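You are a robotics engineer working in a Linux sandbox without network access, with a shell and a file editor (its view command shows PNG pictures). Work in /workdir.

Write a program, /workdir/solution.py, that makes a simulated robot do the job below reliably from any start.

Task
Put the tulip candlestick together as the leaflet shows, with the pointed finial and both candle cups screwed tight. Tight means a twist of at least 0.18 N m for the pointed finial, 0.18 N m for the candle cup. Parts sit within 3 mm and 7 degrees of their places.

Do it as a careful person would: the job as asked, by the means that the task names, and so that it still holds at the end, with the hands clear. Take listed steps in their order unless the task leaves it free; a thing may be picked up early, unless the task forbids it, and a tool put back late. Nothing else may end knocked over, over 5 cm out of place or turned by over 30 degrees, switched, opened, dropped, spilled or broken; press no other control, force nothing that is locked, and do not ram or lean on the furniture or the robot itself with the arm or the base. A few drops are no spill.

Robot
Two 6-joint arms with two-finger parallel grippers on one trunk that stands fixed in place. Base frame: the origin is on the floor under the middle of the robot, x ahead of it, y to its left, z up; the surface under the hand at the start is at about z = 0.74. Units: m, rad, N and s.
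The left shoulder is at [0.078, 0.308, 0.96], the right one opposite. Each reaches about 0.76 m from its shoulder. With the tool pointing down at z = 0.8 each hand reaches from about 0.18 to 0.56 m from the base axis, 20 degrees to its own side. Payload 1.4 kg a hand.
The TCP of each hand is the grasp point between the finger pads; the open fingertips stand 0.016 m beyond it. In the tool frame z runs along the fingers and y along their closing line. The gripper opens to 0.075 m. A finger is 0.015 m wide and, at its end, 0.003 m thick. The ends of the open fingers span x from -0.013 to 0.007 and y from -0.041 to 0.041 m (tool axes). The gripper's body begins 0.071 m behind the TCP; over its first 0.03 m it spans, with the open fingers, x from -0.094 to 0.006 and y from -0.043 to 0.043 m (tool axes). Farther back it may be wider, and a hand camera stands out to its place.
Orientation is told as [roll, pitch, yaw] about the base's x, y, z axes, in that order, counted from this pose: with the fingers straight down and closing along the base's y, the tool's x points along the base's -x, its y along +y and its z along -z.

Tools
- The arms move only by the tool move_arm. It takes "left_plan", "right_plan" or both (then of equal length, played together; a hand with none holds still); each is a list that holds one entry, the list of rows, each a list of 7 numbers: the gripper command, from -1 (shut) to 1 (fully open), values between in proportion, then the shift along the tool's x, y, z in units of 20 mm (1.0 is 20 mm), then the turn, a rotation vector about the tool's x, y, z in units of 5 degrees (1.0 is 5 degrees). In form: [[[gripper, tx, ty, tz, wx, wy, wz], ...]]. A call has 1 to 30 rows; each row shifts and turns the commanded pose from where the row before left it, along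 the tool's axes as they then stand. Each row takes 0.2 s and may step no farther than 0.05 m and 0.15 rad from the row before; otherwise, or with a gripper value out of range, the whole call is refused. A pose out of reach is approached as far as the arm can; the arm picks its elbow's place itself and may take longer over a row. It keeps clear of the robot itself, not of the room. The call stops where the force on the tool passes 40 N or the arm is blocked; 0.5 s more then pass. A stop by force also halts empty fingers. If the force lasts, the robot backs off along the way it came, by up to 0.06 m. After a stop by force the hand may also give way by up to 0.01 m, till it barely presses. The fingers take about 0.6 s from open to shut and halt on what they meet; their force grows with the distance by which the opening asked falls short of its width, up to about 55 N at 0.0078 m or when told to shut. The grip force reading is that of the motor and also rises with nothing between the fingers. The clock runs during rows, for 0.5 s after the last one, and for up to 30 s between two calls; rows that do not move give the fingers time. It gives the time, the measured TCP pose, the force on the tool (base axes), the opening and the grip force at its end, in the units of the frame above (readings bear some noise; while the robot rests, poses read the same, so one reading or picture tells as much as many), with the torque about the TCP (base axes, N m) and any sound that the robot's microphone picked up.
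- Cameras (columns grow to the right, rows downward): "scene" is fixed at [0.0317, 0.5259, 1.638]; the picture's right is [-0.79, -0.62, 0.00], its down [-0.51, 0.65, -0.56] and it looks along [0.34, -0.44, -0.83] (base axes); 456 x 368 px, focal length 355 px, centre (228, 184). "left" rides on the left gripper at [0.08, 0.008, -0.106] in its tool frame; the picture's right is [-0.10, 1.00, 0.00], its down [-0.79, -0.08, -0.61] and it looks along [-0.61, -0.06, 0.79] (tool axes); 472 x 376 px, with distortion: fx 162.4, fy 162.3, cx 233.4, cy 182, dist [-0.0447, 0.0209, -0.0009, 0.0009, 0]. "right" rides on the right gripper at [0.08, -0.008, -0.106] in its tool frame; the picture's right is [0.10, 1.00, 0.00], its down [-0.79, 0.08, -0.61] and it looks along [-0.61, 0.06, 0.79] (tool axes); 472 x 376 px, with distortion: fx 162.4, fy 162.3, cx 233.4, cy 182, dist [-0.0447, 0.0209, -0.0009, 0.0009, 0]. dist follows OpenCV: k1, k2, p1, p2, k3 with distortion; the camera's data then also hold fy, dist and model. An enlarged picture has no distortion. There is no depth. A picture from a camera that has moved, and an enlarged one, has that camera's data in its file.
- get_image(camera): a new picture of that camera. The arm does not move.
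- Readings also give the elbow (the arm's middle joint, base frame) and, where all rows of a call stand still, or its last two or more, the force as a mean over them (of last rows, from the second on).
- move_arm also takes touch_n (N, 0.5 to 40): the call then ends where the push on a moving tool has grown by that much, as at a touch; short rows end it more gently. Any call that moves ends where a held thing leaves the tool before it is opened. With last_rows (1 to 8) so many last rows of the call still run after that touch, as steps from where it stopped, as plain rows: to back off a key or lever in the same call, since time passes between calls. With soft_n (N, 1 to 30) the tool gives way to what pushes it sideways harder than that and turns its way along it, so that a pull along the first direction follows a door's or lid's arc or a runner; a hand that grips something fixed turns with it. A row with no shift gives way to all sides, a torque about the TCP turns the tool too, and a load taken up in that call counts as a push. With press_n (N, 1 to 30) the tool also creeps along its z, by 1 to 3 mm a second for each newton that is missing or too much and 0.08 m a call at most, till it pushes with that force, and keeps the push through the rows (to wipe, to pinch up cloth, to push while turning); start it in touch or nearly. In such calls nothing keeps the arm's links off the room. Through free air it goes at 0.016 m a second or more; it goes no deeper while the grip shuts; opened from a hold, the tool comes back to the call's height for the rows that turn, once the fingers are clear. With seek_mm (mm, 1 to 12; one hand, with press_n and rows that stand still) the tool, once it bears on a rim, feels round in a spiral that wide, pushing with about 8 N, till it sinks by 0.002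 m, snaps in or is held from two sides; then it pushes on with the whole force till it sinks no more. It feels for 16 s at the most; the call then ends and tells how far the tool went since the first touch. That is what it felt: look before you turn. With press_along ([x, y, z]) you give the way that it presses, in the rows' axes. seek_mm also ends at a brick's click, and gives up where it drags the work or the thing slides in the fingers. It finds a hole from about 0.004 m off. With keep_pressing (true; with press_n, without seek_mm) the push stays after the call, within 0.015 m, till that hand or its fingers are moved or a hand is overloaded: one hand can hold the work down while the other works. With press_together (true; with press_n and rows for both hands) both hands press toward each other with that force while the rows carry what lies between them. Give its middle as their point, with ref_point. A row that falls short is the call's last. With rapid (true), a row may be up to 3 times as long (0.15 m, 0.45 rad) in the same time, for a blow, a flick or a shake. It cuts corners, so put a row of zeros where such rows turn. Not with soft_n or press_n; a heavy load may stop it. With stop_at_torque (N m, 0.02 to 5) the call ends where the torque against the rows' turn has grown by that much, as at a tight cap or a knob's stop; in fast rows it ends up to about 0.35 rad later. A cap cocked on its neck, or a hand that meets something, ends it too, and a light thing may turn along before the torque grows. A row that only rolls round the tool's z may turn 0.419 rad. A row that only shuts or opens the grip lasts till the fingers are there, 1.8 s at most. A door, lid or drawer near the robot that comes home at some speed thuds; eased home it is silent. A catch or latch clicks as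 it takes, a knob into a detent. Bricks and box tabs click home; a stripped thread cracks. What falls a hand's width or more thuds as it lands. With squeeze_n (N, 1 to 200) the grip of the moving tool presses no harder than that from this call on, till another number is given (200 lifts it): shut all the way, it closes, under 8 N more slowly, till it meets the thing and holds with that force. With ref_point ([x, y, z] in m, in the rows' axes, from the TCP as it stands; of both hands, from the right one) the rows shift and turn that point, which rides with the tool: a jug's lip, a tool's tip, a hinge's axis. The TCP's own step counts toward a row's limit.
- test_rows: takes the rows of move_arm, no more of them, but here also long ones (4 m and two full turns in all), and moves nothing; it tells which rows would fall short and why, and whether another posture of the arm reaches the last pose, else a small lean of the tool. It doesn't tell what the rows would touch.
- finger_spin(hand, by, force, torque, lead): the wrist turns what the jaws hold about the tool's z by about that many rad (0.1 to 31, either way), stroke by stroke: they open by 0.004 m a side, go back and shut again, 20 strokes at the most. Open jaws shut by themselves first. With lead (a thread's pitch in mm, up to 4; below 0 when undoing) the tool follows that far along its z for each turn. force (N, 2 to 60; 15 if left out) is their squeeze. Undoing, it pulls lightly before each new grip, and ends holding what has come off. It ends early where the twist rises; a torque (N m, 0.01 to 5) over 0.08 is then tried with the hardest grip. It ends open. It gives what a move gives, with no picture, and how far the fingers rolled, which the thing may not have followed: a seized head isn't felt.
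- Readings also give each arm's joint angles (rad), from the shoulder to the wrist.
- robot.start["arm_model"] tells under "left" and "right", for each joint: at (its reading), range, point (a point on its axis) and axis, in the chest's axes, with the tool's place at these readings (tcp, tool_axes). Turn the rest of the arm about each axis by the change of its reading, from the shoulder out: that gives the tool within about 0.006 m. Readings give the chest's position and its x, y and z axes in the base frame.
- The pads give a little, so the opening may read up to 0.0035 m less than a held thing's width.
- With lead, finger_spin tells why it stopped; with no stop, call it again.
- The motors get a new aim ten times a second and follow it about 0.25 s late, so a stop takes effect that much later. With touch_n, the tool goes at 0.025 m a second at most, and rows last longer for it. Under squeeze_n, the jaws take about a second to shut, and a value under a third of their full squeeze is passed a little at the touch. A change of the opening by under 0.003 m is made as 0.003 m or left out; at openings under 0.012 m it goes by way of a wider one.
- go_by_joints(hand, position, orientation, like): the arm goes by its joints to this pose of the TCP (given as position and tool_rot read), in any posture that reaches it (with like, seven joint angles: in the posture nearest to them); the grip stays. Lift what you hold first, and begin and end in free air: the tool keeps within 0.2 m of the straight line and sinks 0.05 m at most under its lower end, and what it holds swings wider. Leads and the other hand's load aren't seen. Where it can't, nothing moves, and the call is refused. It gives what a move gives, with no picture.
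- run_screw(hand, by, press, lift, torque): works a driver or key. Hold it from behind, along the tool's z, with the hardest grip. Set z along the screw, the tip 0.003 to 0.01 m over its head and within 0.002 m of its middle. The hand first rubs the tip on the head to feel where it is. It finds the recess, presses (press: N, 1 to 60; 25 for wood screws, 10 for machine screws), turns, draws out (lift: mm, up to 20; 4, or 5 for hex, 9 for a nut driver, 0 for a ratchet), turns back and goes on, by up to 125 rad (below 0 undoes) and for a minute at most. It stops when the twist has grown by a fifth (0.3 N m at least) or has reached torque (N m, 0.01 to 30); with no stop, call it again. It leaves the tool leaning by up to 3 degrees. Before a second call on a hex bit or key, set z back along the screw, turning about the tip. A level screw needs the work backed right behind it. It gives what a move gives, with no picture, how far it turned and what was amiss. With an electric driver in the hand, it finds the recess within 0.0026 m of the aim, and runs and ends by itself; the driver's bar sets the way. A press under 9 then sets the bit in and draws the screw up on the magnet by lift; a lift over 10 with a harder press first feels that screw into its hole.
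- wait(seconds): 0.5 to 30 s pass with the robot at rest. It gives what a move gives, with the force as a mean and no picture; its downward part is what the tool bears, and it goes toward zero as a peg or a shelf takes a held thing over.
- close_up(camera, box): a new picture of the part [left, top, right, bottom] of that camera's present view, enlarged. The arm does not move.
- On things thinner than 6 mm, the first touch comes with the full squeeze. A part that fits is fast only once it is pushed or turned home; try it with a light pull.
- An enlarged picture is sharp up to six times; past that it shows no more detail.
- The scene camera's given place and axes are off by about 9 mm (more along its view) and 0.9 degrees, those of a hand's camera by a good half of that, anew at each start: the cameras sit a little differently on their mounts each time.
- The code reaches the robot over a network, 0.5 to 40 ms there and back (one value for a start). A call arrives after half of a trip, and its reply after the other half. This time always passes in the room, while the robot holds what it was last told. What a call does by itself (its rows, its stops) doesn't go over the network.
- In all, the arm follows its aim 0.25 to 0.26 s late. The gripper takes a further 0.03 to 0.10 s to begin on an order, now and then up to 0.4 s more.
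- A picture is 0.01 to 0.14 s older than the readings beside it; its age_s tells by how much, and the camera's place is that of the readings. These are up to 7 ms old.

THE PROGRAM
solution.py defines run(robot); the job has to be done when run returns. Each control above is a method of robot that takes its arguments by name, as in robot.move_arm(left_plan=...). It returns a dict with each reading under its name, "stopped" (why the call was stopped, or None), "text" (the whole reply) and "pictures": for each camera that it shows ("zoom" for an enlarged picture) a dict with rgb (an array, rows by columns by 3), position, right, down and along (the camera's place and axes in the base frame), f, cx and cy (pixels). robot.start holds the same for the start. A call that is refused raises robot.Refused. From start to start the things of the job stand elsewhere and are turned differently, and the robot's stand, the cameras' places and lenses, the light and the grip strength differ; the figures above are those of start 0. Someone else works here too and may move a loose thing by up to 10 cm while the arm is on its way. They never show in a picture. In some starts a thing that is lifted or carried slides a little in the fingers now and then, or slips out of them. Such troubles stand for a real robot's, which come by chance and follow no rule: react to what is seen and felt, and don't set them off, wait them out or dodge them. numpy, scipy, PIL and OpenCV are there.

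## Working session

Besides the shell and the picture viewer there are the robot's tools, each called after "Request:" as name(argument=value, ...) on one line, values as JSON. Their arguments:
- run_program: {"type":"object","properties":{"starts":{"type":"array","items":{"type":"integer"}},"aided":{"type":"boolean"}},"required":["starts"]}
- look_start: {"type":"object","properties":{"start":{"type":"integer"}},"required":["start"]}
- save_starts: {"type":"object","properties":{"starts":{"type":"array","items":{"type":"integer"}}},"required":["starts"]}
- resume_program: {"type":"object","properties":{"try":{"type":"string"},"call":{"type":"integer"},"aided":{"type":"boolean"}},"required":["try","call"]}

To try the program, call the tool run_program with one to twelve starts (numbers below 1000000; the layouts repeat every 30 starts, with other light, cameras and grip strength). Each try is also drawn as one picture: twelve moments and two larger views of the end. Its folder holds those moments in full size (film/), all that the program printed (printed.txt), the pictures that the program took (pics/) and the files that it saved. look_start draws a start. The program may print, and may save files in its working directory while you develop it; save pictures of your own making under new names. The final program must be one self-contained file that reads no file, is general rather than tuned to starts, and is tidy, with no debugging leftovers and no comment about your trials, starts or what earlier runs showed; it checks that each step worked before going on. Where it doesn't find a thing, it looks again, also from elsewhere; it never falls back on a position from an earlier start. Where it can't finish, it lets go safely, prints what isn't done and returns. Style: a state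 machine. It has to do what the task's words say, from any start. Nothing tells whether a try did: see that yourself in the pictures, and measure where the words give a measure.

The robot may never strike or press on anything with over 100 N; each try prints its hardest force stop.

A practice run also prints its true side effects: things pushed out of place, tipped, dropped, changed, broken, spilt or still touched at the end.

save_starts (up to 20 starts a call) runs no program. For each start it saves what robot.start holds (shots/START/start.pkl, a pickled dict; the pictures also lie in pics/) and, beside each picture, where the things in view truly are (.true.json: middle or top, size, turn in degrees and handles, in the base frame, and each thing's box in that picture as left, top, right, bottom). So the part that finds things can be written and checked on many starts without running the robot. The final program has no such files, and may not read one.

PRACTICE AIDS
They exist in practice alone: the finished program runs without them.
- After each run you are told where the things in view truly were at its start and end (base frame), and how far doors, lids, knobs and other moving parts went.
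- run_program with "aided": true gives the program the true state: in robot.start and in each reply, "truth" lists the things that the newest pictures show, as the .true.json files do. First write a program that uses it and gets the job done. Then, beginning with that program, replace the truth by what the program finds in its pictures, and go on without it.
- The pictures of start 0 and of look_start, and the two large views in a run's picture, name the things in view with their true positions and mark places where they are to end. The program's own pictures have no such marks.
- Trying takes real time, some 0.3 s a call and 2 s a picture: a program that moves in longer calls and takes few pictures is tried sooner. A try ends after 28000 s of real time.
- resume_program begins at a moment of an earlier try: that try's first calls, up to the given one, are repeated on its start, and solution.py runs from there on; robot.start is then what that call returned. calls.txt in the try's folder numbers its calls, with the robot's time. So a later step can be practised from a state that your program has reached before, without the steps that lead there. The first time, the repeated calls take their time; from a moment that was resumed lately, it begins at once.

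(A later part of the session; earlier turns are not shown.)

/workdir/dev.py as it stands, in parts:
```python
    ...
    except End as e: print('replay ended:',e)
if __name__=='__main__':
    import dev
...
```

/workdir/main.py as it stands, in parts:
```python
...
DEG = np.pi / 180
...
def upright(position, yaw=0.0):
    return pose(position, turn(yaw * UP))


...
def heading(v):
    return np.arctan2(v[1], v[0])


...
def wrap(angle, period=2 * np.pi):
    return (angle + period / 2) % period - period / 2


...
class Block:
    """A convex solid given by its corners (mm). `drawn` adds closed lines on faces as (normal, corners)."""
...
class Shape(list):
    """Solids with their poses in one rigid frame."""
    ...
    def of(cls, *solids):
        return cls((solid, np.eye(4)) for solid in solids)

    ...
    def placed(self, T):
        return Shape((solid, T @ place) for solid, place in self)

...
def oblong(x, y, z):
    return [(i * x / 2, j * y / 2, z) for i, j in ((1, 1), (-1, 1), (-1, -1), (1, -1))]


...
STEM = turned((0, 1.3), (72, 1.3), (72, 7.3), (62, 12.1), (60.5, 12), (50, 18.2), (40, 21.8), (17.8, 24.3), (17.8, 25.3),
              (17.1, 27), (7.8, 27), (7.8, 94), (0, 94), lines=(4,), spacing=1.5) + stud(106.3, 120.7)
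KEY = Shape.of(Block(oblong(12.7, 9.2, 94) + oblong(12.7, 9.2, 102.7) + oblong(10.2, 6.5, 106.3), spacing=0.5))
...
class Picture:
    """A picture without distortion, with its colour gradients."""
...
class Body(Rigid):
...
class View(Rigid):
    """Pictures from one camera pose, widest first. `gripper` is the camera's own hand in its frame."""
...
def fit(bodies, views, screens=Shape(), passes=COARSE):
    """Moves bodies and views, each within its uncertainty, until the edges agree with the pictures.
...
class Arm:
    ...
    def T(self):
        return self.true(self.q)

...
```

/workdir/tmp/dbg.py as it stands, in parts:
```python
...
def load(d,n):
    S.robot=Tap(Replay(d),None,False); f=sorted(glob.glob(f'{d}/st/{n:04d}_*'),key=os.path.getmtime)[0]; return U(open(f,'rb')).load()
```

View /workdir/tmp/a.png

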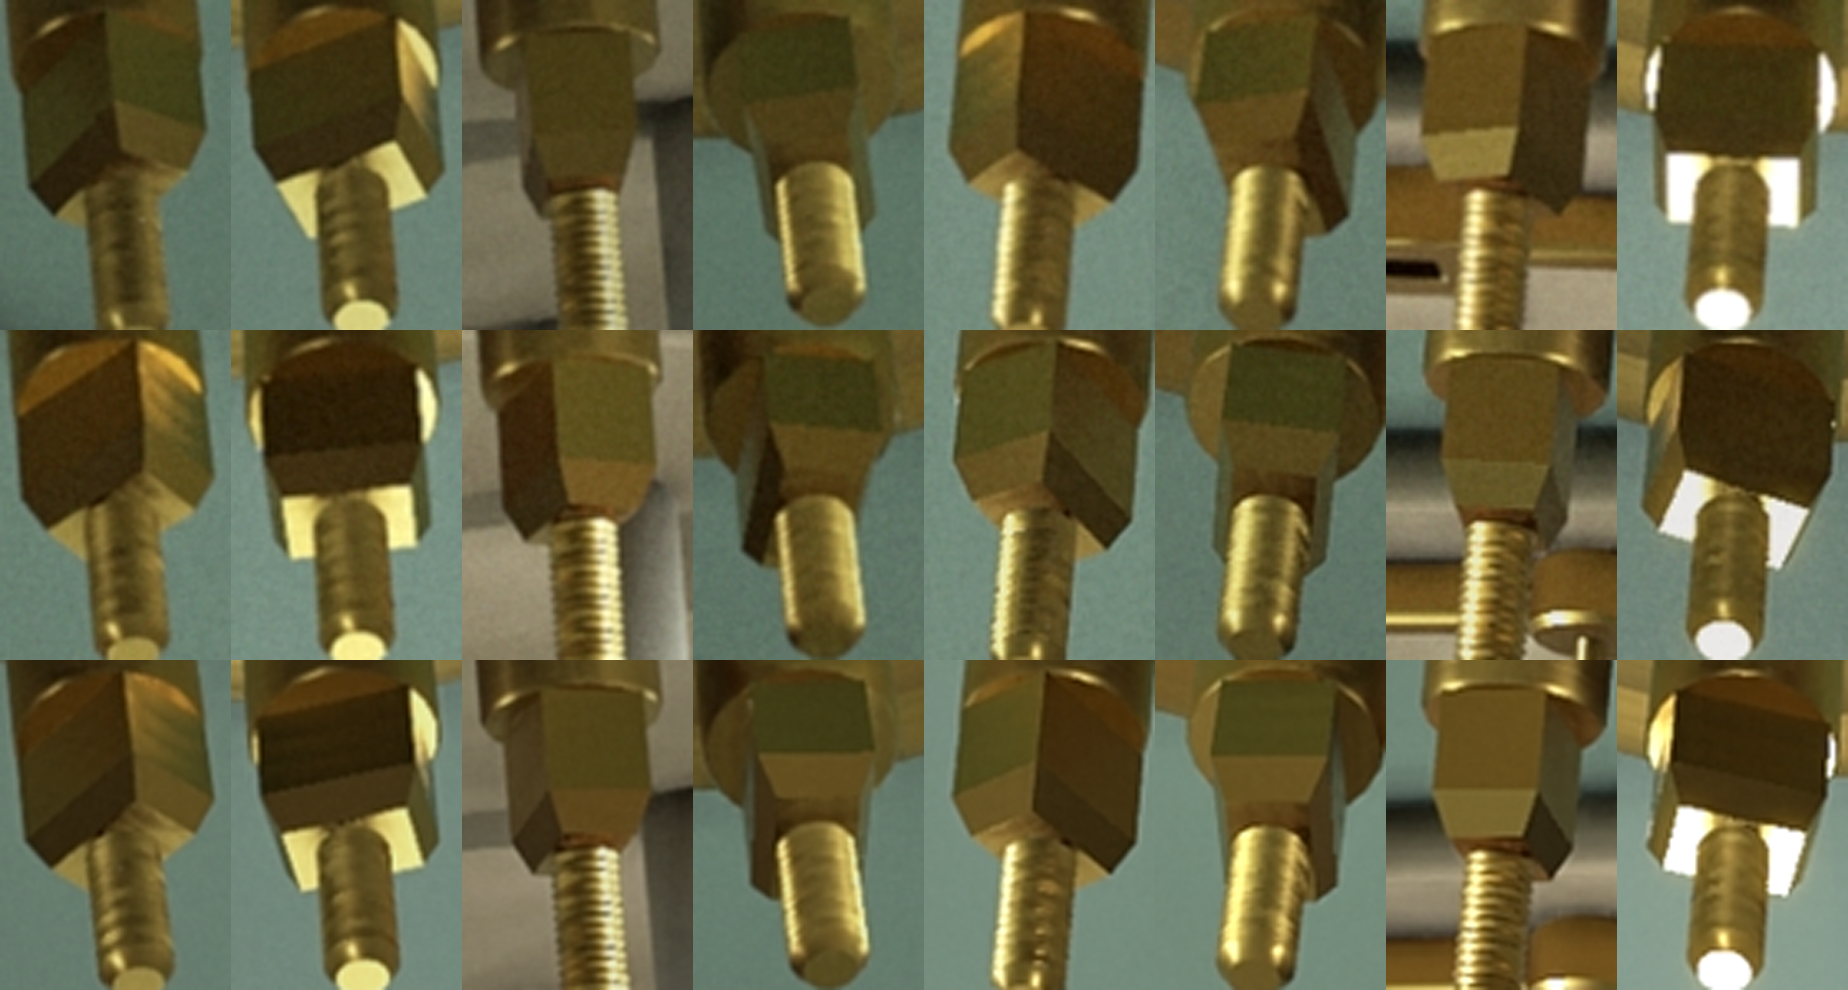

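```bash
cd /workdir; cat > tmp/keyfit.py <<'P'
import sys,pickle,glob; sys.path.insert(0,'/workdir')
from main import *
np.set_printoptions(precision=2,suppress=True,linewidth=200)
D=[]
for fn in sorted(glob.glob('/workdir/tmp/key_??.pkl')):
    for o in pickle.load(open(fn,'rb')):
        o['V']=[(View(C,[Picture(dict(f=f,cx=c[0]+.5,cy=c[1]+.5,rgb=rgb))],Shape()),C@T) for C,T,rgb,f,c,s in o['views']]; D.append(o)
def key(p):
    a,b,z0,z1,c,d,z2=p
    return Shape.of(Block(oblong(a,b,z0)+oblong(a,b,z1),spacing=0.4),Block(oblong(a,b,z1)+oblong(c,d,z2),spacing=0.4))
def fits(shape,o,yaw,passes=((3,9),(3,9))):
    return [fit([Body(shape,T@upright([0,0,0],yaw-heading(T[:3,0])),0.3,0.3,1e-3,4)],[v],STEM.placed(T),passes) for v,T in o['V']]
def report(shape):
    E=[];S=[];A=[]
    for o in D:
        B=fits(shape,o,o['est'],((4,9),(3,9),(3,9)))
        e=np.degrees([wrap(heading(b.T[:3,0])-o['true']*DEG,np.pi) for b in B]); E.append(np.median(e)); A.append(np.mean(np.sort(e)[1:-1])); S.append(np.mean([b.support for b in B]))
        o['e']=e
    print('median',np.array(E),'\n rms',np.sqrt(np.mean(np.square(E))).round(2),'trim',np.sqrt(np.mean(np.square(A))).round(2),'mean',np.mean(A).round(2),'sup',np.mean(S).round(3),'view sd',np.mean([o['e'].std() for o in D]).round(2))
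if __name__=='__main__':
    print('old est rms',np.sqrt(np.mean([np.degrees(wrap(o['est']-o['true']*DEG,np.pi))**2 for o in D])))
    report(KEY); p=np.array([12.7,9.2,94,102.7,10.2,6.5,106.3]); report(key(p))
    def score(p): 
        s=key(p); return np.mean([b.support for o in D[::3] for b in fits(s,o,o['true']*DEG)])
    best=score(p)
    for step in (0.4,0.2,0.1):
        for _ in range(2):
            for i in range(7):
                for sg in (1,-1):
                    while True:
                        q=p.copy(); q[i]+=sg*step; s=score(q)
                        if s>best: p,best=q,s
                        else: break
        print(step,p,round(best,3),flush=True)
    report(key(p))
P
time python3 tmp/keyfit.py
```

```text
old est rms 1.2619384594859109
median [ 0.08  0.34 -0.18 -1.01 -0.4  -0.15  0.89  0.86  1.56  1.    0.96  1.2   0.74  1.01  0.02  0.54 -1.63  0.59  0.72  0.22  0.31  0.3  -0.58 -0.88] 
 rms 0.8 trim 0.73 mean 0.25 sup 0.568 view sd 0.75
median [-0.02  0.12 -0.15 -1.33 -0.47 -0.08  0.83  0.96  1.71  1.12  0.94  1.    0.67  1.    0.04  0.53 -1.57  0.4   0.67  0.19  0.36  0.26 -0.57 -0.86] 
 rms 0.81 trim 0.73 mean 0.23 sup 0.513 view sd 0.7
0.4 [ 12.7   8.8  93.2 102.7  10.2   6.5 106.3] 0.528
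0.2 [ 12.7   9.   93.2 102.7  10.2   6.5 106.3] 0.537
0.1 [ 12.8   9.   93.3 102.7  10.1   6.5 106.2] 0.54
median [-0.23  0.19 -0.39 -1.32 -0.54 -0.22  0.69  0.91  1.86  1.2   0.92  0.97  0.66  0.97  0.11  0.42 -1.49  0.38  0.8   0.24  0.28  0.18 -0.73 -1.01] 
 rms 0.83 trim 0.73 mean 0.22 sup 0.55 view sd 0.7
real	0m26.255s
user	0m25.158s
sys	0m1.232s
```

```bash
cd /workdir; cat > tmp/keyfit2.py <<'P'
import sys; sys.path.insert(0,'/workdir/tmp')
from keyfit import *
k=key([12.8,9,93.3,102.7,10.1,6.5,106.2])
report(k)
for o in D[1::2]:
    s=np.array([v[5] for v in o['views']]); print('L',o['e'][s=='left'],'R',o['e'][s=='right'])
P
python3 tmp/keyfit2.py; for d in runs/033_start*; do grep -h "review 2[0-9] \|review 19" $d/log.txt | tail -1 | awk '{printf "%s ", $NF}'; grep meas $d/log.txt | tail -1 | sed 's/.*foot/foot/' | tr '\n' ' '; python3 - $d <<'P'
import sys,pickle,numpy as np
f=open(sys.argv[1]+'/rec.pkl','rb'); c=None
while True:
    try: n,k,r=pickle.load(f)
    except EOFError: break
    if isinstance(r,dict):
        t=[x['centre'] for x in r.get('truth') or [] if x['name'].endswith('cup')]
        if len(t)==2: c=t
d=np.subtract(*c); print('true arm yaw',round(np.degrees(np.arctan2(d[1],d[0]))%180,1))
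P
done
```

```text
median [-0.23  0.19 -0.39 -1.32 -0.54 -0.22  0.69  0.91  1.86  1.2   0.92  0.98  0.66  0.97  0.11  0.42 -1.49  0.38  0.8   0.24  0.28  0.18 -0.74 -1.01] 
 rms 0.83 trim 0.73 mean 0.22 sup 0.55 view sd 0.7
L [-0.13 -0.14 -0.11 -0.14] R [1.1  0.51 0.48 1.  ]
L [-1.52 -1.97 -1.2  -1.65] R [-0.42 -0.46 -0.53 -1.44]
L [-0.56 -0.47 -0.41 -1.15] R [-0.03  0.34  0.14  1.05]
L [ 0.21 -0.03 -0.12 -0.3 ] R [1.98 2.19 1.61 1.69]
L [0.55 0.05 0.66 0.22] R [1.52 1.64 1.54 1.2  1.94]
L [ 0.46  0.4   0.44 -0.16] R [2.05 2.18 2.21 1.49]
L [0.96 0.93 1.   0.69] R [0.98 1.5  0.94 2.29]
L [-0.33 -0.32 -0.06 -1.04] R [0.54 1.02 1.22 0.43 0.42]
L [-0.68 -0.69 -0.63 -1.08] R [1.39 1.91 1.44 2.22]
L [-0.45 -0.02 -0.65 -0.7 ] R [0.6  1.11 0.49 1.11]
L [0.02 0.67 0.15 0.02] R [0.   0.25 0.2  0.89]
L [-1.86 -1.95 -2.03 -1.92] R [ 0.16  0.42  0.13 -0.15]
66.1 foot[353. -23.]y-113.0 true arm yaw 65.7
81.8 foot[343.  21.]y-98.0 true arm yaw 81.9
90.3 foot[351.  24.]y-90.0 true arm yaw 90.3
96.0 foot[350.  11.]y-82.0 true arm yaw 94.7
83.8 foot[348.  17.]y-97.0 true arm yaw 81.9
79.5 foot[347.  12.]y-102.0 true arm yaw 78.8
85.8 foot[348.  17.]y-94.0 true arm yaw 85.0
76.1 foot[364.  21.]y-102.0 true arm yaw 76.4
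91.2 foot[339.  16.]y-91.0 true arm yaw 90.3
97.5 foot[340.  22.]y-83.0 true arm yaw 96.7
88.8 foot[341.  15.]y-91.0 true arm yaw 88.7
102.5 foot[350.  18.]y-77.0 true arm yaw 102.6
```

```bash
cd /workdir && ls && wc -l src/*.py main.py && cat build.sh && cat conf.json && ls runs | tail -20
```

```text
__pycache__
build.sh
calib.py
conf.json
dev.py
drops.py
dv.py
exp.py
fcal.py
footcal.py
fr.py
gcal.py
grid.py
hooks.py
kin.py
lg.sh
lib.py
main.py
models.py
mont.py
mv.py
pic.py
pics
resume.txt
runs
shots
sol_dev.py
solution.py
src
start0
t1.py
t2.py
t3.py
t4.py
t5.py
t6.py
t7.py
t8.py
t9.py
tmp
truth.py
vis.py
   304 src/a_head.py
   127 src/b_parts.py
   218 src/c_vision.py
   339 src/d_arm.py
   156 src/e_find.py
   342 src/f_shop.py
   353 src/g_job.py
  1847 main.py
  3686 total
#!/bin/bash
cd /workdir; python3 - <<'P'
import glob
open('main.py','w').write('\n\n\n'.join(open(f).read().strip('\n') for f in sorted(glob.glob('src/*.py')))+'\n')
P
python3 -c "import main" 
{"patience":7,"real":4800}
031_start42
031_start43
031_start44
031_start45
031_start46
031_start67
032_start46
033_start46
033_start48
033_start49
033_start50
033_start51
033_start52
033_start53
033_start54
033_start55
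033_start56
033_start57
033_start58
034_start55
```

```bash
cd /workdir && cat src/a_head.py src/b_parts.py
```

```text
"""Puts the tulip candlestick together.

One hand carries a part while the other watches from the side. Parts are found and aligned by fitting
the edges of their shapes to the hand cameras' pictures. `Job` is the state machine.
"""
import itertools
import re
from dataclasses import dataclass
from typing import NamedTuple

import cv2
import numpy as np
from scipy.optimize import least_squares
from scipy.spatial import ConvexHull, cKDTree

MM = 0.001
DEG = np.pi / 180
UP = np.array([0.0, 0.0, 1.0])
TABLE = 0.74
TRAY = TABLE + 6 * MM
RIM = 8 * MM
CLOTH = np.array([108.0, 130.0, 115.0])
WIDE_OPEN = 75 * MM


class Setback(Exception):
    """A step did not go as planned."""


# ---------------------------------------------------------------- geometry

def unit(v):
    v = np.asarray(v, float)
    return v / np.maximum(np.linalg.norm(v, axis=-1, keepdims=True), 1e-12)


def turn(vector):
    return cv2.Rodrigues(np.array(vector, float))[0]


def turn_of(axes):
    skew = (axes - axes.T)[[2, 0, 1], [1, 2, 0]] / 2
    return skew if np.trace(axes) > 2.999 else cv2.Rodrigues(np.array(axes))[0].ravel()


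def pose(position=(0, 0, 0), axes=np.eye(3)):
    T = np.eye(4)
    T[:3, :3], T[:3, 3] = axes, position
    return T


def upright(position, yaw=0.0):
    return pose(position, turn(yaw * UP))


def squared(axes):
    u, _, v = np.linalg.svd(np.array(axes, float).T)
    return u @ v


def inv(T):
    return pose(-T[:3, :3].T @ T[:3, 3], T[:3, :3].T)


def apply(T, points):
    return np.asarray(points, float) @ T[:3, :3].T + T[:3, 3]


def moved(T, step, centre):
    """T shifted by step[:3] and turned by step[3:] about `centre`, both in base axes."""
    return pose(centre + step[:3], turn(step[3:])) @ pose(-centre) @ T


def blend(A, B, share):
    return pose(A[:3, 3] + share * (B[:3, 3] - A[:3, 3]), turn(share * turn_of(B[:3, :3] @ A[:3, :3].T)) @ A[:3, :3])


def apart(A, B):
    """Distance and angle between two poses."""
    return np.linalg.norm(A[:3, 3] - B[:3, 3]), np.linalg.norm(turn_of(A[:3, :3] @ B[:3, :3].T))


def heading(v):
    return np.arctan2(v[1], v[0])


def towards(yaw):
    return np.array([np.cos(yaw), np.sin(yaw), 0.0])


def wrap(angle, period=2 * np.pi):
    return (angle + period / 2) % period - period / 2


def tilt_of(T):
    return np.arccos(np.clip(T[2, 2], -1, 1))


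def leaning(v):
    """The least turn that takes the upward direction to v."""
    return turn(unit(np.cross(UP, v)) * np.arccos(np.clip(unit(v)[2], -1, 1)))


def lifted(T, height):
    return pose(height * UP) @ T


def backed(T, distance):
    """The hand's pose T drawn back along its fingers."""
    return T @ pose(-distance * UP)


def hand_axes(yaw, pitch=0.0):
    """Tool axes with the fingers pointing down, leaning by `pitch` towards `yaw`."""
    return turn(yaw * UP) @ turn([0, -pitch, 0]) @ np.diag([-1.0, 1.0, -1.0])


def thinned(points, spacing):
    return points[np.sort(np.unique(np.round(points / spacing), axis=0, return_index=True)[1])]


# ---------------------------------------------------------------- shapes
# A solid has corners, a skin of points all over it, and edges.
# An edge row holds: point, tangent, the normals of its two faces, whether it is a crease, its spacing.

class Lathe:
    """A turned solid. The profile (r, z in mm) runs out along the bottom, up the outside and back in."""

    def __init__(self, profile, lines=(), spacing=1.0):
        self.a = np.array(profile, float) * MM
        self.b = np.roll(self.a, -1, axis=0)
        along = unit(self.b - self.a)
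        self.n = np.stack([along[:, 1], -along[:, 0]], 1)
        self.spacing = spacing * MM
        rows = []
        for j, (r, z) in enumerate(self.a):
            if r > 0:
                count = int(max(12, 2 * np.pi * r / self.spacing))
                angle = np.arange(count) * 2 * np.pi / count
                out = np.stack([np.cos(angle), np.sin(angle), 0 * angle], 1)
                crease = self.n[j - 1] @ self.n[j] < 0.8 or j in lines
                faces = [n[0] * out + n[1] * UP for n in (self.n[j - 1], self.n[j])]
                rows.append(np.hstack([r * out + z * UP, np.cross(UP, out), *faces,
                                       np.tile([crease, self.spacing], (count, 1))]))
        self.edges = np.vstack(rows)
        self.corners = self.edges[::4, :3]
        rz = np.linspace(self.a, self.b, 12).reshape(-1, 2)
        self.skin = thinned(np.vstack([rz[:, :1] * towards(a) + rz[:, 1:] * UP for a in np.arange(48) * np.pi / 24]), 6 * MM)

    def flanks(self, eye):
        """Edge rows along the lines where the curved sides turn away from the eye."""
        far = max(np.hypot(*eye[:2]), 1e-6)
        rows = [np.zeros((0, 14))]
        for a, b, n in zip(self.a, self.b, self.n):
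            cosine = (n[0] * a[0] - n[1] * (eye[2] - a[1])) / (n[0] * far) if n[0] > 0.05 else 1
            if abs(cosine) >= 1:
                continue
            count = max(1, round(np.linalg.norm(b - a) / self.spacing))
            rz = a + (np.arange(count)[:, None] + 0.5) / count * (b - a)
            for angle in heading(eye) + np.arccos(cosine) * np.array([-1, 1]):
                out = towards(angle)
                normal = n[0] * out + n[1] * UP
                rest = np.concatenate([n[0] * UP - n[1] * out, normal, normal, [1, self.spacing]])
                rows.append(np.hstack([rz[:, :1] * out + rz[:, 1:] * UP, np.tile(rest, (count, 1))]))
        return np.vstack(rows)

    def hides(self, p, eye):
        d = eye - p
        (nr, nz), c = self.n.T, (self.n * self.a).sum(1)
        k0, k1 = c - nz * p[:, 2:], -nz * d[:, 2:]
        dd, pd, pp = [(u[:, :2] * v[:, :2]).sum(1)[:, None] for u, v in ((d, d), (p, d), (p, p))]
        A, B, C = nr ** 2 * dd - k1 ** 2, nr ** 2 * pd - k0 * k1, nr ** 2 * pp - k0 ** 2
        disc = np.where(nr == 0, 0, B ** 2 - A * C)
        A = np.where(np.abs(A) < 1e-15, 1e-15, A)
        low, high = np.minimum(self.a, self.b) - 1e-6, np.maximum(self.a, self.b) + 1e-6
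        hidden = np.zeros(len(p), bool)
        for sign in (-1, 1):
            t = (-B + sign * np.sqrt(np.abs(disc))) / A
            r, z = np.sqrt(np.abs(pp + 2 * pd * t + dd * t * t)), p[:, 2:] + t * d[:, 2:]
            hidden |= ((disc >= 0) & (t > 0) & (t < 1) & (r > low[:, 0]) & (r < high[:, 0])
                       & (z > low[:, 1]) & (z < high[:, 1])).any(1)
        return hidden


class Block:
    """A convex solid given by its corners (mm). `drawn` adds closed lines on faces as (normal, corners)."""

    def __init__(self, corners, drawn=(), spacing=1.0, creases=True):
        self.corners = np.array(corners, float) * MM
        hull = ConvexHull(self.corners)
        self.planes = np.unique(hull.equations.round(9), axis=0)
        shares = np.array([(i, j, 24 - i - j) for i in range(25) for j in range(25 - i)]) / 24
        self.skin = thinned(np.vstack([self.corners, *shares @ self.corners[hull.simplices]]), (5 + spacing) * MM)
        lines = []
        for i, face in enumerate(hull.simplices):
            for k, j in enumerate(hull.neighbors[i]):
                n1, n2 = hull.equations[i, :3], hull.equations[j, :3]
                if j > i and n1 @ n2 < 0.9999:
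                    lines.append((*self.corners[np.delete(face, k)], n1, n2, creases and n1 @ n2 < 0.9))
        for normal, loop in drawn:
            loop = np.array(loop, float) * MM
            lines += [(a, b, normal, normal, True) for a, b in zip(loop, np.roll(loop, -1, axis=0))]
        rows = []
        for a, b, n1, n2, crease in lines:
            count = max(1, round(np.linalg.norm(b - a) / (spacing * MM)))
            rest = np.concatenate([unit(b - a), n1, n2, [crease, spacing * MM]])
            rows.append(np.hstack([a + (np.arange(count)[:, None] + 0.5) / count * (b - a), np.tile(rest, (count, 1))]))
        self.edges = np.vstack(rows)

    def flanks(self, eye):
        return np.zeros((0, 14))

    def contains(self, p):
        return (p @ self.planes[:, :3].T + self.planes[:, 3]).max(1) < 0

    def hides(self, p, eye):
        height = p @ self.planes[:, :3].T + self.planes[:, 3]
        rate = (eye - p) @ self.planes[:, :3].T
        t = -height / np.where(np.abs(rate) < 1e-12, 1e-12, rate)
        return np.where(rate < 0, t, 0).max(1).clip(0) < np.where(rate >= 0, t, 1).min(1).clip(None, 1)


class Shape(list):
    """Solids with their poses in one rigid frame."""

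    @classmethod
    def of(cls, *solids):
        return cls((solid, np.eye(4)) for solid in solids)

    def __add__(self, other):
        return Shape([*self, *other])

    def placed(self, T):
        return Shape((solid, T @ place) for solid, place in self)

    def at(self, x, y=0, z=0):
        return self.placed(pose(np.array([x, y, z]) * MM))

    def corners(self):
        return np.vstack([apply(place, solid.corners) for solid, place in self])

    def skin(self):
        return np.vstack([apply(place, solid.skin) for solid, place in self])

    def hides(self, points, eye):
        hidden = np.zeros(len(points), bool)
        for solid, place in self:
            back = inv(place)
            hidden[~hidden] = solid.hides(apply(back, points[~hidden]), apply(back, eye))
        return hidden

    def outline(self, eye):
        """The edges that face the eye, as rows of point, tangent, outward normal and spacing."""
        found = []
        for solid, place in self:
            local, fixed = apply(inv(place), eye), solid.edges
            one, two = [((local - fixed[:, :3]) * fixed[:, i:i + 3]).sum(1) > 0 for i in (6, 9)]
            rows = np.vstack([fixed[(one != two) | (one & (fixed[:, 12] > 0))], solid.flanks(local)])
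            axes = place[:3, :3].T
            found.append(np.column_stack([apply(place, rows[:, :3]), rows[:, 3:6] @ axes,
                                          unit(rows[:, 6:9] + rows[:, 9:12]) @ axes, rows[:, 13]]))
        return np.vstack(found)


def oblong(x, y, z):
    return [(i * x / 2, j * y / 2, z) for i, j in ((1, 1), (-1, 1), (-1, -1), (1, -1))]


def turned(*profile, **options):
    return Shape.of(Lathe(profile, **options))


def stud(bottom, top):
    return turned((0, bottom), (2.85, bottom), (2.85, top - 1), (2, top), (0, top), spacing=0.6)


def rod(x0, x1):
    section = [(i * y, 7 + j * z) for i in (-1, 1) for j in (-1, 1) for y, z in ((4.9, 3.2), (2.2, 5.9))]
    return Shape.of(Block([(x, y, z) for x in (x0, x1) for y, z in section], spacing=1.5))


def finger(side):
    tip = [(6.4, 0, 15), (-4.1, 0, 15), (6.4, 2.8, 15), (-4.1, 2.8, 15)]
    waist = [(5.6, -0.6, -6.5), (-22.6, 0, -6.5), (5.6, 6.8, -6.5), (-22.6, 5.4, -6.5)]
    root = [(7.7, 3, -56), (-72.9, 4.7, -56), (7.7, 24.2, -56), (-72.9, 12.3, -56)]
    return Shape.of(*[Block(np.array(corners) * [1, side, 1], spacing=spacing, creases=False)
                      for corners, spacing in ((tip + waist, 0.5), (waist + root, 1.5))])


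FINGERS = finger(1), finger(-1)
PALM = Shape.of(Block(list(itertools.product((-94, 12), (-55, 55), (-66, -200))), spacing=6))
CAMERA = Shape.of(Block(list(itertools.product((55, 105), (-32, 32), (-88, -135))), spacing=10))


def fingers(gap):
    return FINGERS[0].placed(pose([0, gap / 2, 0])) + FINGERS[1].placed(pose([0, -gap / 2, 0]))


def in_fingers(points, gap):
    """Whether any of the points (tool frame) lies inside a finger, or would if the hand were a little off."""
    points = np.vstack([points + [x * MM, 0, -1 * MM] for x in (-2, 2)])
    return any(solid.contains(apply(inv(place), points)).any() for solid, place in fingers(gap))


# ---------------------------------------------------------------- the candlestick (sizes in mm)

@dataclass(eq=False)
class Kind:
    name: str
    shape: Shape
    colour: str
    side: str = 'left'      # the hand on whose side it is laid out
    width: float = 0        # between the fingers
    grip_z: float = 0       # height on the part at which the pads take it
    grip_depth: float = 8   # how far beyond the TCP that point lies
    squeeze: float = 20     # N
    pitches: tuple = (12, 20, 28, 35, 0, -12)
    clear: float = 0        # height over its seat from which it is clear of the candlestick
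    entry: float = 0        # height over its seat at which the close fit begins
    thread: float = 0       # height over its seat that is left to screw down
    rests: tuple = (90,)    # the tilts in degrees, other than upright, at which it can rest
    rights: float = 0       # the tilt from which it tips upright by itself
    round: bool = True
    reversible: bool = False

    def __post_init__(self):
        corners = self.shape.corners()
        self.height = corners[:, 2].max()
        self.radius = np.hypot(*corners[:, :2].T).max()
        self.middle = self.height / 2 * UP
        self.size = np.linalg.norm(corners - self.middle, axis=1).max()
        self.standoff = self.height - self.grip_z * MM + 45 * MM
        skin = self.shape.skin()
        self.core = self.middle + 0.8 * (skin[::max(1, len(skin) // 50)] - self.middle)

    def box(self, T, spare=0.0):
        """Points round the part at pose T, with room to spare."""
        corners = self.shape.corners()
        return apply(T, list(itertools.product(*zip(corners.min(0) - spare, corners.max(0) + spare))))

    def resting(self, axes, spot):
        """The pose with these axes in which the part rests on `spot`, its middle over it."""
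        lowest = (self.shape.corners() @ axes[2]).min()
        return pose(spot - axes @ self.middle * [1, 1, 0] - lowest * UP, axes)

    def grip(self, T):
        """The point at which the pads take the part when it rests in pose T, and its width there."""
        if self is ARM and tilt_of(T) > 45 * DEG:
            return np.array([0, 6 * np.sign(T[2, 1]), 7]) * MM, 14 * MM
        if self is DISH and tilt_of(T) > 140 * DEG:
            return 8 * MM * UP, self.width * MM
        if self is CUP and tilt_of(T) > 45 * DEG:
            return (3 * MM * UP, 23 * MM) if tilt_of(T) > 140 * DEG else (34 * MM * UP, 30 * MM)
        return self.grip_z * MM * UP, self.width * MM

    def opening(self, T):
        """How far to open for it: less if it has fallen over, as it may then lie close to other things."""
        return min(WIDE_OPEN, self.grip(T)[1] + (26 if tilt_of(T) < 45 * DEG else 15) * MM)


STEM = turned((0, 1.3), (72, 1.3), (72, 7.3), (62, 12.1), (60.5, 12), (50, 18.2), (40, 21.8), (17.8, 24.3), (17.8, 25.3),
              (17.1, 27), (7.8, 27), (7.8, 94), (0, 94), lines=(4,), spacing=1.5) + stud(106.3, 120.7)
KEY = Shape.of(Block(oblong(12.7, 9.2, 94) + oblong(12.7, 9.2, 102.7) + oblong(10.2, 6.5, 106.3), spacing=0.5))
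HUB = Shape.of(Block(oblong(33, 28, 0) + oblong(33, 28, 14), drawn=[(UP, oblong(14.4, 10.4, 14))]))
BOSS = turned((0, 0), (10.5, 0), (12, 1.5), (12, 12.5), (10.5, 14), (0, 14)) + stud(14, 36)
SPAN = 85
THREAD_PITCH = 1.0
TIGHT = 0.37    # N m as read, which leaves the twist asked when the wrist's friction is taken off

FOOT = Kind('foot', STEM, 'brass', width=15.8, grip_z=72, grip_depth=4, squeeze=200, pitches=(30, 36, 42), rests=())
BALL = Kind('ball', turned((10.3, 0), (15.9, 0), (20.4, 4.2), (23.3, 9.2), (24.9, 15.2), (25.8, 20.3), (26.4, 21),
                           (25.8, 21.7), (24.9, 26.8), (23.3, 32.8), (20.4, 37.8), (15.9, 42), (10.3, 42), (8.5, 39.5),
                           (8.5, 2.5)),
            'red', width=51, grip_z=21, grip_depth=9, clear=93, entry=79, rests=(90, 75, 60), rights=20, reversible=True)
COLLAR = Kind('collar', turned((10.3, 0), (15.5, 0), (16, 1.2), (16, 3.8), (14.6, 6), (15.3, 9), (16, 12), (15.3, 15),
                               (14.6, 18), (16, 19.8), (16, 24), (10.4, 24), (8.5, 21.5), (8.5, 2.5)),
              'brass', width=31, grip_z=15, clear=51, entry=37, rights=30, reversible=True)
ARM = Kind('arm', HUB + rod(16.5, 74) + rod(-16.5, -74) + BOSS.at(SPAN) + BOSS.at(-SPAN),
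           'brass', width=28, grip_z=9, grip_depth=9, squeeze=40, clear=27, entry=12.5, rights=42, round=False)
FINIAL = Kind('finial', turned((3.3, 0), (13, 0), (13, 15), (15, 20), (15, 28), (9.9, 35.8), (2, 44), (0, 44), (0, 16),
                               (2.9, 16), (2.9, 1)),
              'brass', width=29, grip_z=24, grip_depth=6, clear=12.7, entry=12.7, thread=6, rests=(87,), rights=18)
DISH = Kind('drip dish', turned((3.4, 0), (19.5, 0), (29, 7.3), (29, 16), (26, 16), (25, 7.5), (3.4, 7.5)),
            'red', width=57, grip_z=12, grip_depth=9, clear=22, entry=22, rests=(90, 180), rights=100)
CUP = Kind('candle cup', turned((3.3, 0), (11.5, 0), (11.9, 14), (19, 14.9), (20.5, 16.3), (20.5, 18), (15.5, 18.5),
                                (15.6, 32), (13.9, 40), (10.9, 40), (9.5, 38), (9.5, 19), (0, 19), (0, 16), (2.9, 16),
                                (2.9, 1)),
           'brass', 'right', width=30.2, grip_z=31, grip_depth=9, clear=14, entry=14, thread=4, rests=(61, 107, 180), rights=15)
CANDLE = Kind('candle', turned((0, 0), (8.5, 0), (9, 1.3), (9, 58), (4, 64), (0, 64)),
              'white', 'right', width=17, grip_z=40, grip_depth=6, squeeze=12, clear=21, entry=21, rights=5)
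SHADE = Kind('shade', turned((17, 0), (20, 0), (19.8, 20.5), (20.7, 21.4), (26.2, 33), (29.5, 41.3), (30, 49),
                             (27.8, 57.7), (25.4, 68), (24.7, 76.7), (26, 85.4), (29.3, 91.7), (27, 92), (22.3, 77),
                             (27, 50), (16.5, 22), (16.5, 1)),
             'red', 'right', width=57, grip_z=47, grip_depth=4, clear=71, entry=21, rests=(79, 91, 180), rights=10)
PARTS = ARM, SHADE, BALL, DISH, CANDLE, CUP, FINIAL, COLLAR


@dataclass(eq=False)
class Step:
    kind: Kind
    x: float
    z: float

    @property
    def seat(self):
        return self.over(0)

    def solids(self):
        return self.kind.shape.placed(self.seat)

    def over(self, height):
        """The part's pose in the foot's frame, `height` mm over its seat."""
        return pose(np.array([self.x, 0, self.z + height]) * MM)


STEPS = [Step(BALL, 0, 28), Step(COLLAR, 0, 70), Step(ARM, 0, 94), Step(FINIAL, 0, 108)] + [
    Step(kind, x, z) for kind, z in ((DISH, 108), (CUP, 116), (CANDLE, 135), (SHADE, 135)) for x in (SPAN, -SPAN)]


@dataclass(eq=False)
class Thing:
    """A part with its pose: in the base frame, or in the tool frame while it is held."""
    kind: Kind
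    T: np.ndarray

    def solids(self):
        return self.kind.shape.placed(self.T)

    @property
    def middle(self):
        return apply(self.T, self.kind.middle)
```

```bash
cd /workdir && cat src/c_vision.py
```

```text
# ---------------------------------------------------------------- vision

class Picture:
    """A picture without distortion, with its colour gradients."""
    OPPONENT = np.array([[0.33, 0.34, 0.33], [1.0, -1.0, 0.0], [0.5, 0.5, -1.0]], np.float32)

    def __init__(self, data, balance=(1, 1, 1)):
        self.f, self.centre = data['f'], np.array([data['cx'], data['cy']]) - 0.5
        rgb, self.dist = np.asarray(data['rgb']), data.get('dist')
        if self.dist is not None:
            lens = np.array([[self.f, 0, self.centre[0]], [0, data['fy'], self.centre[1]], [0, 0, 1]])
            plain = lens.copy()
            plain[1, 1] = self.f
            rgb = cv2.undistort(rgb, lens, np.array(self.dist, float), None, plain)
        self.rgb = rgb.astype(np.float32) * np.array(balance, np.float32)
        self.size = np.array(rgb.shape[1::-1])
        colour = cv2.GaussianBlur(self.rgb @ self.OPPONENT.T, (0, 0), 0.9)
        self.gx = cv2.Sobel(colour, cv2.CV_32F, 1, 0, scale=0.125)
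        self.gy = cv2.Sobel(colour, cv2.CV_32F, 0, 1, scale=0.125)
        self.maps = self.masks = None

    def project(self, points):
        return points[..., :2] / np.maximum(points[..., 2:], 1e-3) * self.f + self.centre

    def distorted(self, uv):
        square = (((uv - self.centre) / self.f) ** 2).sum(-1, keepdims=True)
        return self.centre + 0.5 + (uv - self.centre) * (1 + self.dist[0] * square + self.dist[1] * square ** 2)

    def inside(self, uv, margin=3):
        return ((uv > margin) & (uv < self.size - 1 - margin)).all(-1)

    @staticmethod
    def sample(image, uv):
        uv = uv.astype(np.float32)
        return cv2.remap(image, uv[..., 0], uv[..., 1], cv2.INTER_LINEAR)

    def mask(self, colour):
        if self.masks is None:
            hue, sat, value = cv2.split(cv2.cvtColor(cv2.GaussianBlur(self.rgb, (0, 0), 0.8), cv2.COLOR_RGB2HSV))
            hue = (hue + 90) % 360 - 90
            thick, broad = [cv2.morphologyEx(self.rgb[..., 2], cv2.MORPH_OPEN, np.ones((n, n))) for n in (3, 15)]
            self.masks = {name: found.astype(np.float32) for name, found in dict(
                brass=(hue > 25) & (hue < 68) & (value > 25) & ((sat > 0.47) | (sat > 0.3) & (value > 200)) | (value > 215),
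                red=(hue > -60) & (value > 20) & ((hue < 5) & (sat > 0.1) | (hue < 18) & (sat > 0.4)),
                white=(sat < 0.17) * ((thick - broad) / 40).clip(0, 1),
                tray=(hue > 25) & (hue < 65) & (sat > 0.14) & (sat < 0.45) & (value > 35),
                green=(hue > 85) & (hue < 200) & (sat > 0.07) & (value > 35)).items()}
        return self.masks[colour]

    def edges_across(self, uv, normal, reach):
        """For each point the strongest edges along its normal: offsets in pixels and qualities from 0 to 1."""
        steps = np.arange(-reach - 1, reach + 2)
        where = uv[:, None] + steps[None, :, None] * normal[:, None]
        gx, gy = self.sample(self.gx, where), self.sample(self.gy, where)
        nx, ny = normal[:, None, None, 0], normal[:, None, None, 1]
        across, along = np.linalg.norm(gx * nx + gy * ny, axis=2), np.linalg.norm(gy * nx - gx * ny, axis=2)
        before, here, after = across[:, :-2], across[:, 1:-1], across[:, 2:]
        strength = np.where((here >= before) & (here > after), here - 2 * along[:, 1:-1], 0).clip(0)
        offset = steps[1:-1] + (0.5 * (after - before) / np.maximum(2 * here - before - after, 1e-6)).clip(-1, 1)
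        best = np.argsort(-strength, axis=1)[:, :4]
        strength = np.take_along_axis(strength, best, 1)
        return np.take_along_axis(offset, best, 1), strength ** 2 / (strength ** 2 + 9)

    def edge_maps(self):
        """At half size, for eight directions: how much more of an edge there is than round about."""
        if self.maps is None:
            maps = []
            for angle in np.arange(8) * np.pi / 8:
                c, s = np.float32(np.cos(angle)), np.float32(np.sin(angle))
                strength = (np.linalg.norm(self.gx * c + self.gy * s, axis=2)
                            - 1.5 * np.linalg.norm(self.gy * c - self.gx * s, axis=2)).clip(0)
                quality = cv2.GaussianBlur(cv2.dilate(strength ** 2 / (strength ** 2 + 16), np.ones((3, 3))), (0, 0), 1.2)
                maps.append((quality - 0.7 * cv2.blur(quality, (17, 17)))[::2, ::2])
            self.maps = np.array(maps)
        return self.maps


class Rigid:
    """Something whose pose a fit may change, with its uncertainty in mm and degrees."""

    def __init__(self, T, side=1e-3, up=1e-3, tilt=1e-3, yaw=1e-3):
        self.T = T
        self.loosen(side, up, tilt, yaw)

    def loosen(self, side=1e-3, up=1e-3, tilt=1e-3, yaw=1e-3):
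        self.weight = 1 / np.array([side * MM, side * MM, up * MM, tilt * DEG, tilt * DEG, yaw * DEG]) ** 2
        return self


class Body(Rigid):
    def __init__(self, shape, T, *spread):
        super().__init__(T, *spread)
        self.shape, self.support, self.count = shape, 0.0, 0

    def solids(self):
        return self.shape.placed(self.T)


class View(Rigid):
    """Pictures from one camera pose, widest first. `gripper` is the camera's own hand in its frame."""

    def __init__(self, T, pictures, gripper):
        super().__init__(T)
        self.pictures, self.gripper = pictures, gripper

    def pixels(self, picture, points):
        return picture.project(apply(inv(self.T), points))

    def sight(self, solids, screens, pictures):
        """Per picture the visible edge points, their pixels and normals, and how far they move per metre."""
        eye, axes = self.T[:3, 3], self.T[:3, :3]
        rows = solids.outline(eye)
        local = (rows[:, :3] - eye) @ axes
        screens = solids + screens + self.gripper.placed(self.T)
        left = local[:, 2] > 0.02
        for picture in pictures[::-1]:
            uv = picture.project(local)
            inside = left & picture.inside(uv)
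            left &= ~inside
            stride = np.maximum(1, np.round(2.5 * local[:, 2] / (picture.f * rows[:, 9])))
            use = np.flatnonzero(inside & (np.arange(len(rows)) % stride == 0))
            probe = rows[use, :3] + 0.15 * MM * rows[use, 6:9] + 0.3 * MM * unit(eye - rows[use, :3])
            use = use[~screens.hides(probe, eye)]
            if len(use) > 2:
                plane = np.cross(local[use], rows[use, 3:6] @ axes)
                plane /= np.maximum(np.linalg.norm(plane[:, :2], axis=1, keepdims=True), 1e-12)
                yield picture, rows[use, :3], uv[use], plane[:, :2], plane * picture.f / local[use, 2:] @ axes.T

    def slide(self, solids, reach, screens=Shape()):
        """The sideways shift, up to `reach`, that lays the outline best on the picture, and its score."""
        for picture, points, uv, normal, _ in self.sight(solids, screens, self.pictures[-1:]):
            depth = apply(inv(self.T), points.mean(0))[2]
            n = int(min(60, reach * picture.f / depth / 2)) + 1
            maps = np.pad(picture.edge_maps(), ((0, 0), (n, n + 1), (n, n + 1)))
            bins = np.round(np.arctan2(normal[:, 1], normal[:, 0]) / np.pi * 8).astype(int) % 8
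            total = np.zeros((2 * n + 1, 2 * n + 1), np.float32)
            for b, (u, v) in zip(bins, np.round(uv / 2).astype(int)):
                total += maps[b, v:v + 2 * n + 1, u:u + 2 * n + 1]
            v, u = np.unravel_index(total.argmax(), total.shape)
            return self.T[:3, :2] @ (np.array([u, v]) - n) * 2 * depth / picture.f, total.max() / (len(uv) + 10)
        return np.zeros(3), 0.0

    def cover(self, picture, solids):
        image = np.zeros(picture.size[::-1], np.uint8)
        for solid, place in solids:
            uv = self.pixels(picture, apply(place, solid.corners)).clip(-5000, 5000)
            cv2.fillConvexPoly(image, cv2.convexHull(uv.round().astype(np.int32)), 1)
        return image

    def colour_match(self, solids, colour):
        """How much more the colour fills the shape than its surroundings, and the share of it in view."""
        picture = self.pictures[0]
        shape, free = self.cover(picture, solids), self.cover(picture, self.gripper.placed(self.T)) == 0
        inner = (shape > 0) & free
        outer = (cv2.dilate(shape, np.ones((13, 13))) > cv2.dilate(shape, np.ones((5, 5)))) & free
        if inner.sum() < 10 or outer.sum() < 10:
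            return 0.0, 0.0
        framed = picture.inside(self.pixels(picture, solids.corners()), 0).mean()
        mask = picture.mask(colour)
        return mask[inner].mean() - mask[outer].mean(), framed * inner.sum() / shape.sum()


FINE = (10, 9), (6, 9), (4, 9), (3, 9)
COARSE = (5, 1), (3, 1), *FINE


def fit(bodies, views, screens=Shape(), passes=COARSE):
    """Moves bodies and views, each within its uncertainty, until the edges agree with the pictures.

    A pass is the search range in pixels and the number of each view's pictures that it uses.
    """
    items = bodies + views
    weight = np.concatenate([item.weight for item in items])
    total = np.zeros(len(weight))
    for reach, levels in passes:
        centres = [body.T[:3, 3] for body in bodies] + [bodies[0].T[:3, 3]] * len(views)
        found = []
        for (b, body), (v, view) in itertools.product(enumerate(bodies), enumerate(views, len(bodies))):
            others = sum((other.solids() for other in bodies if other is not body), screens)
            for picture, points, uv, normal, pull in view.sight(body.solids(), others, view.pictures[:levels]):
                J = np.zeros((len(uv), len(weight)))
                for k, sign in ((b, 1), (v, -1)):
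                    J[:, 6 * k:6 * k + 6] = sign * np.hstack([pull, np.cross(points - centres[k], pull)])
                found.append((J, *picture.edges_across(uv, normal, reach), np.full(len(uv), b)))
        if not found:
            continue
        J, offset, quality, owner = [np.concatenate(column) for column in zip(*found)]
        step = np.zeros(len(weight))
        for width in np.geomspace(reach / 2, max(0.7, reach / 6), 8):
            miss = offset - (J @ step)[:, None]
            like = quality * np.exp(-0.5 * (miss / width) ** 2)
            like /= (like.sum(1, keepdims=True) + 0.3) * 8 * width ** 2
            step += np.linalg.solve((J.T * like.sum(1)) @ J + np.diag(weight),
                                    J.T @ (like * miss).sum(1) - weight * (total + step))
        total += step
        for item, change, centre in zip(items, step.reshape(-1, 6), centres):
            item.T = moved(item.T, change, centre)
        agreement = (quality * np.exp(-0.5 * (offset - (J @ step)[:, None]) ** 2)).max(1)
        for b, body in enumerate(bodies):
            body.count = (owner == b).sum()
            body.support = agreement[owner == b].sum() / (body.count + 5)
    return bodies[0]


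def best_fit(shape, starts, spread, view, reach, screens=Shape(), level=False):
    """The best of the fits that begin at the given poses, each first slid across the picture (`level`: at one height)."""
    results = []
    for T in starts:
        shift, score = view.slide(shape.placed(T), reach, screens)
        if level:
            ray = apply(T, shape.corners().mean(0)) + shift - view.T[:3, 3]
            shift = shift - ray * shift[2] / ray[2]
        results.append((score, pose(shift) @ T))
    results.sort(key=lambda result: -result[0])
    bodies = [fit([Body(shape, T, *spread)], [view], screens, FINE) for _, T in results[:3]]
    return max(bodies, key=lambda body: body.support)
```

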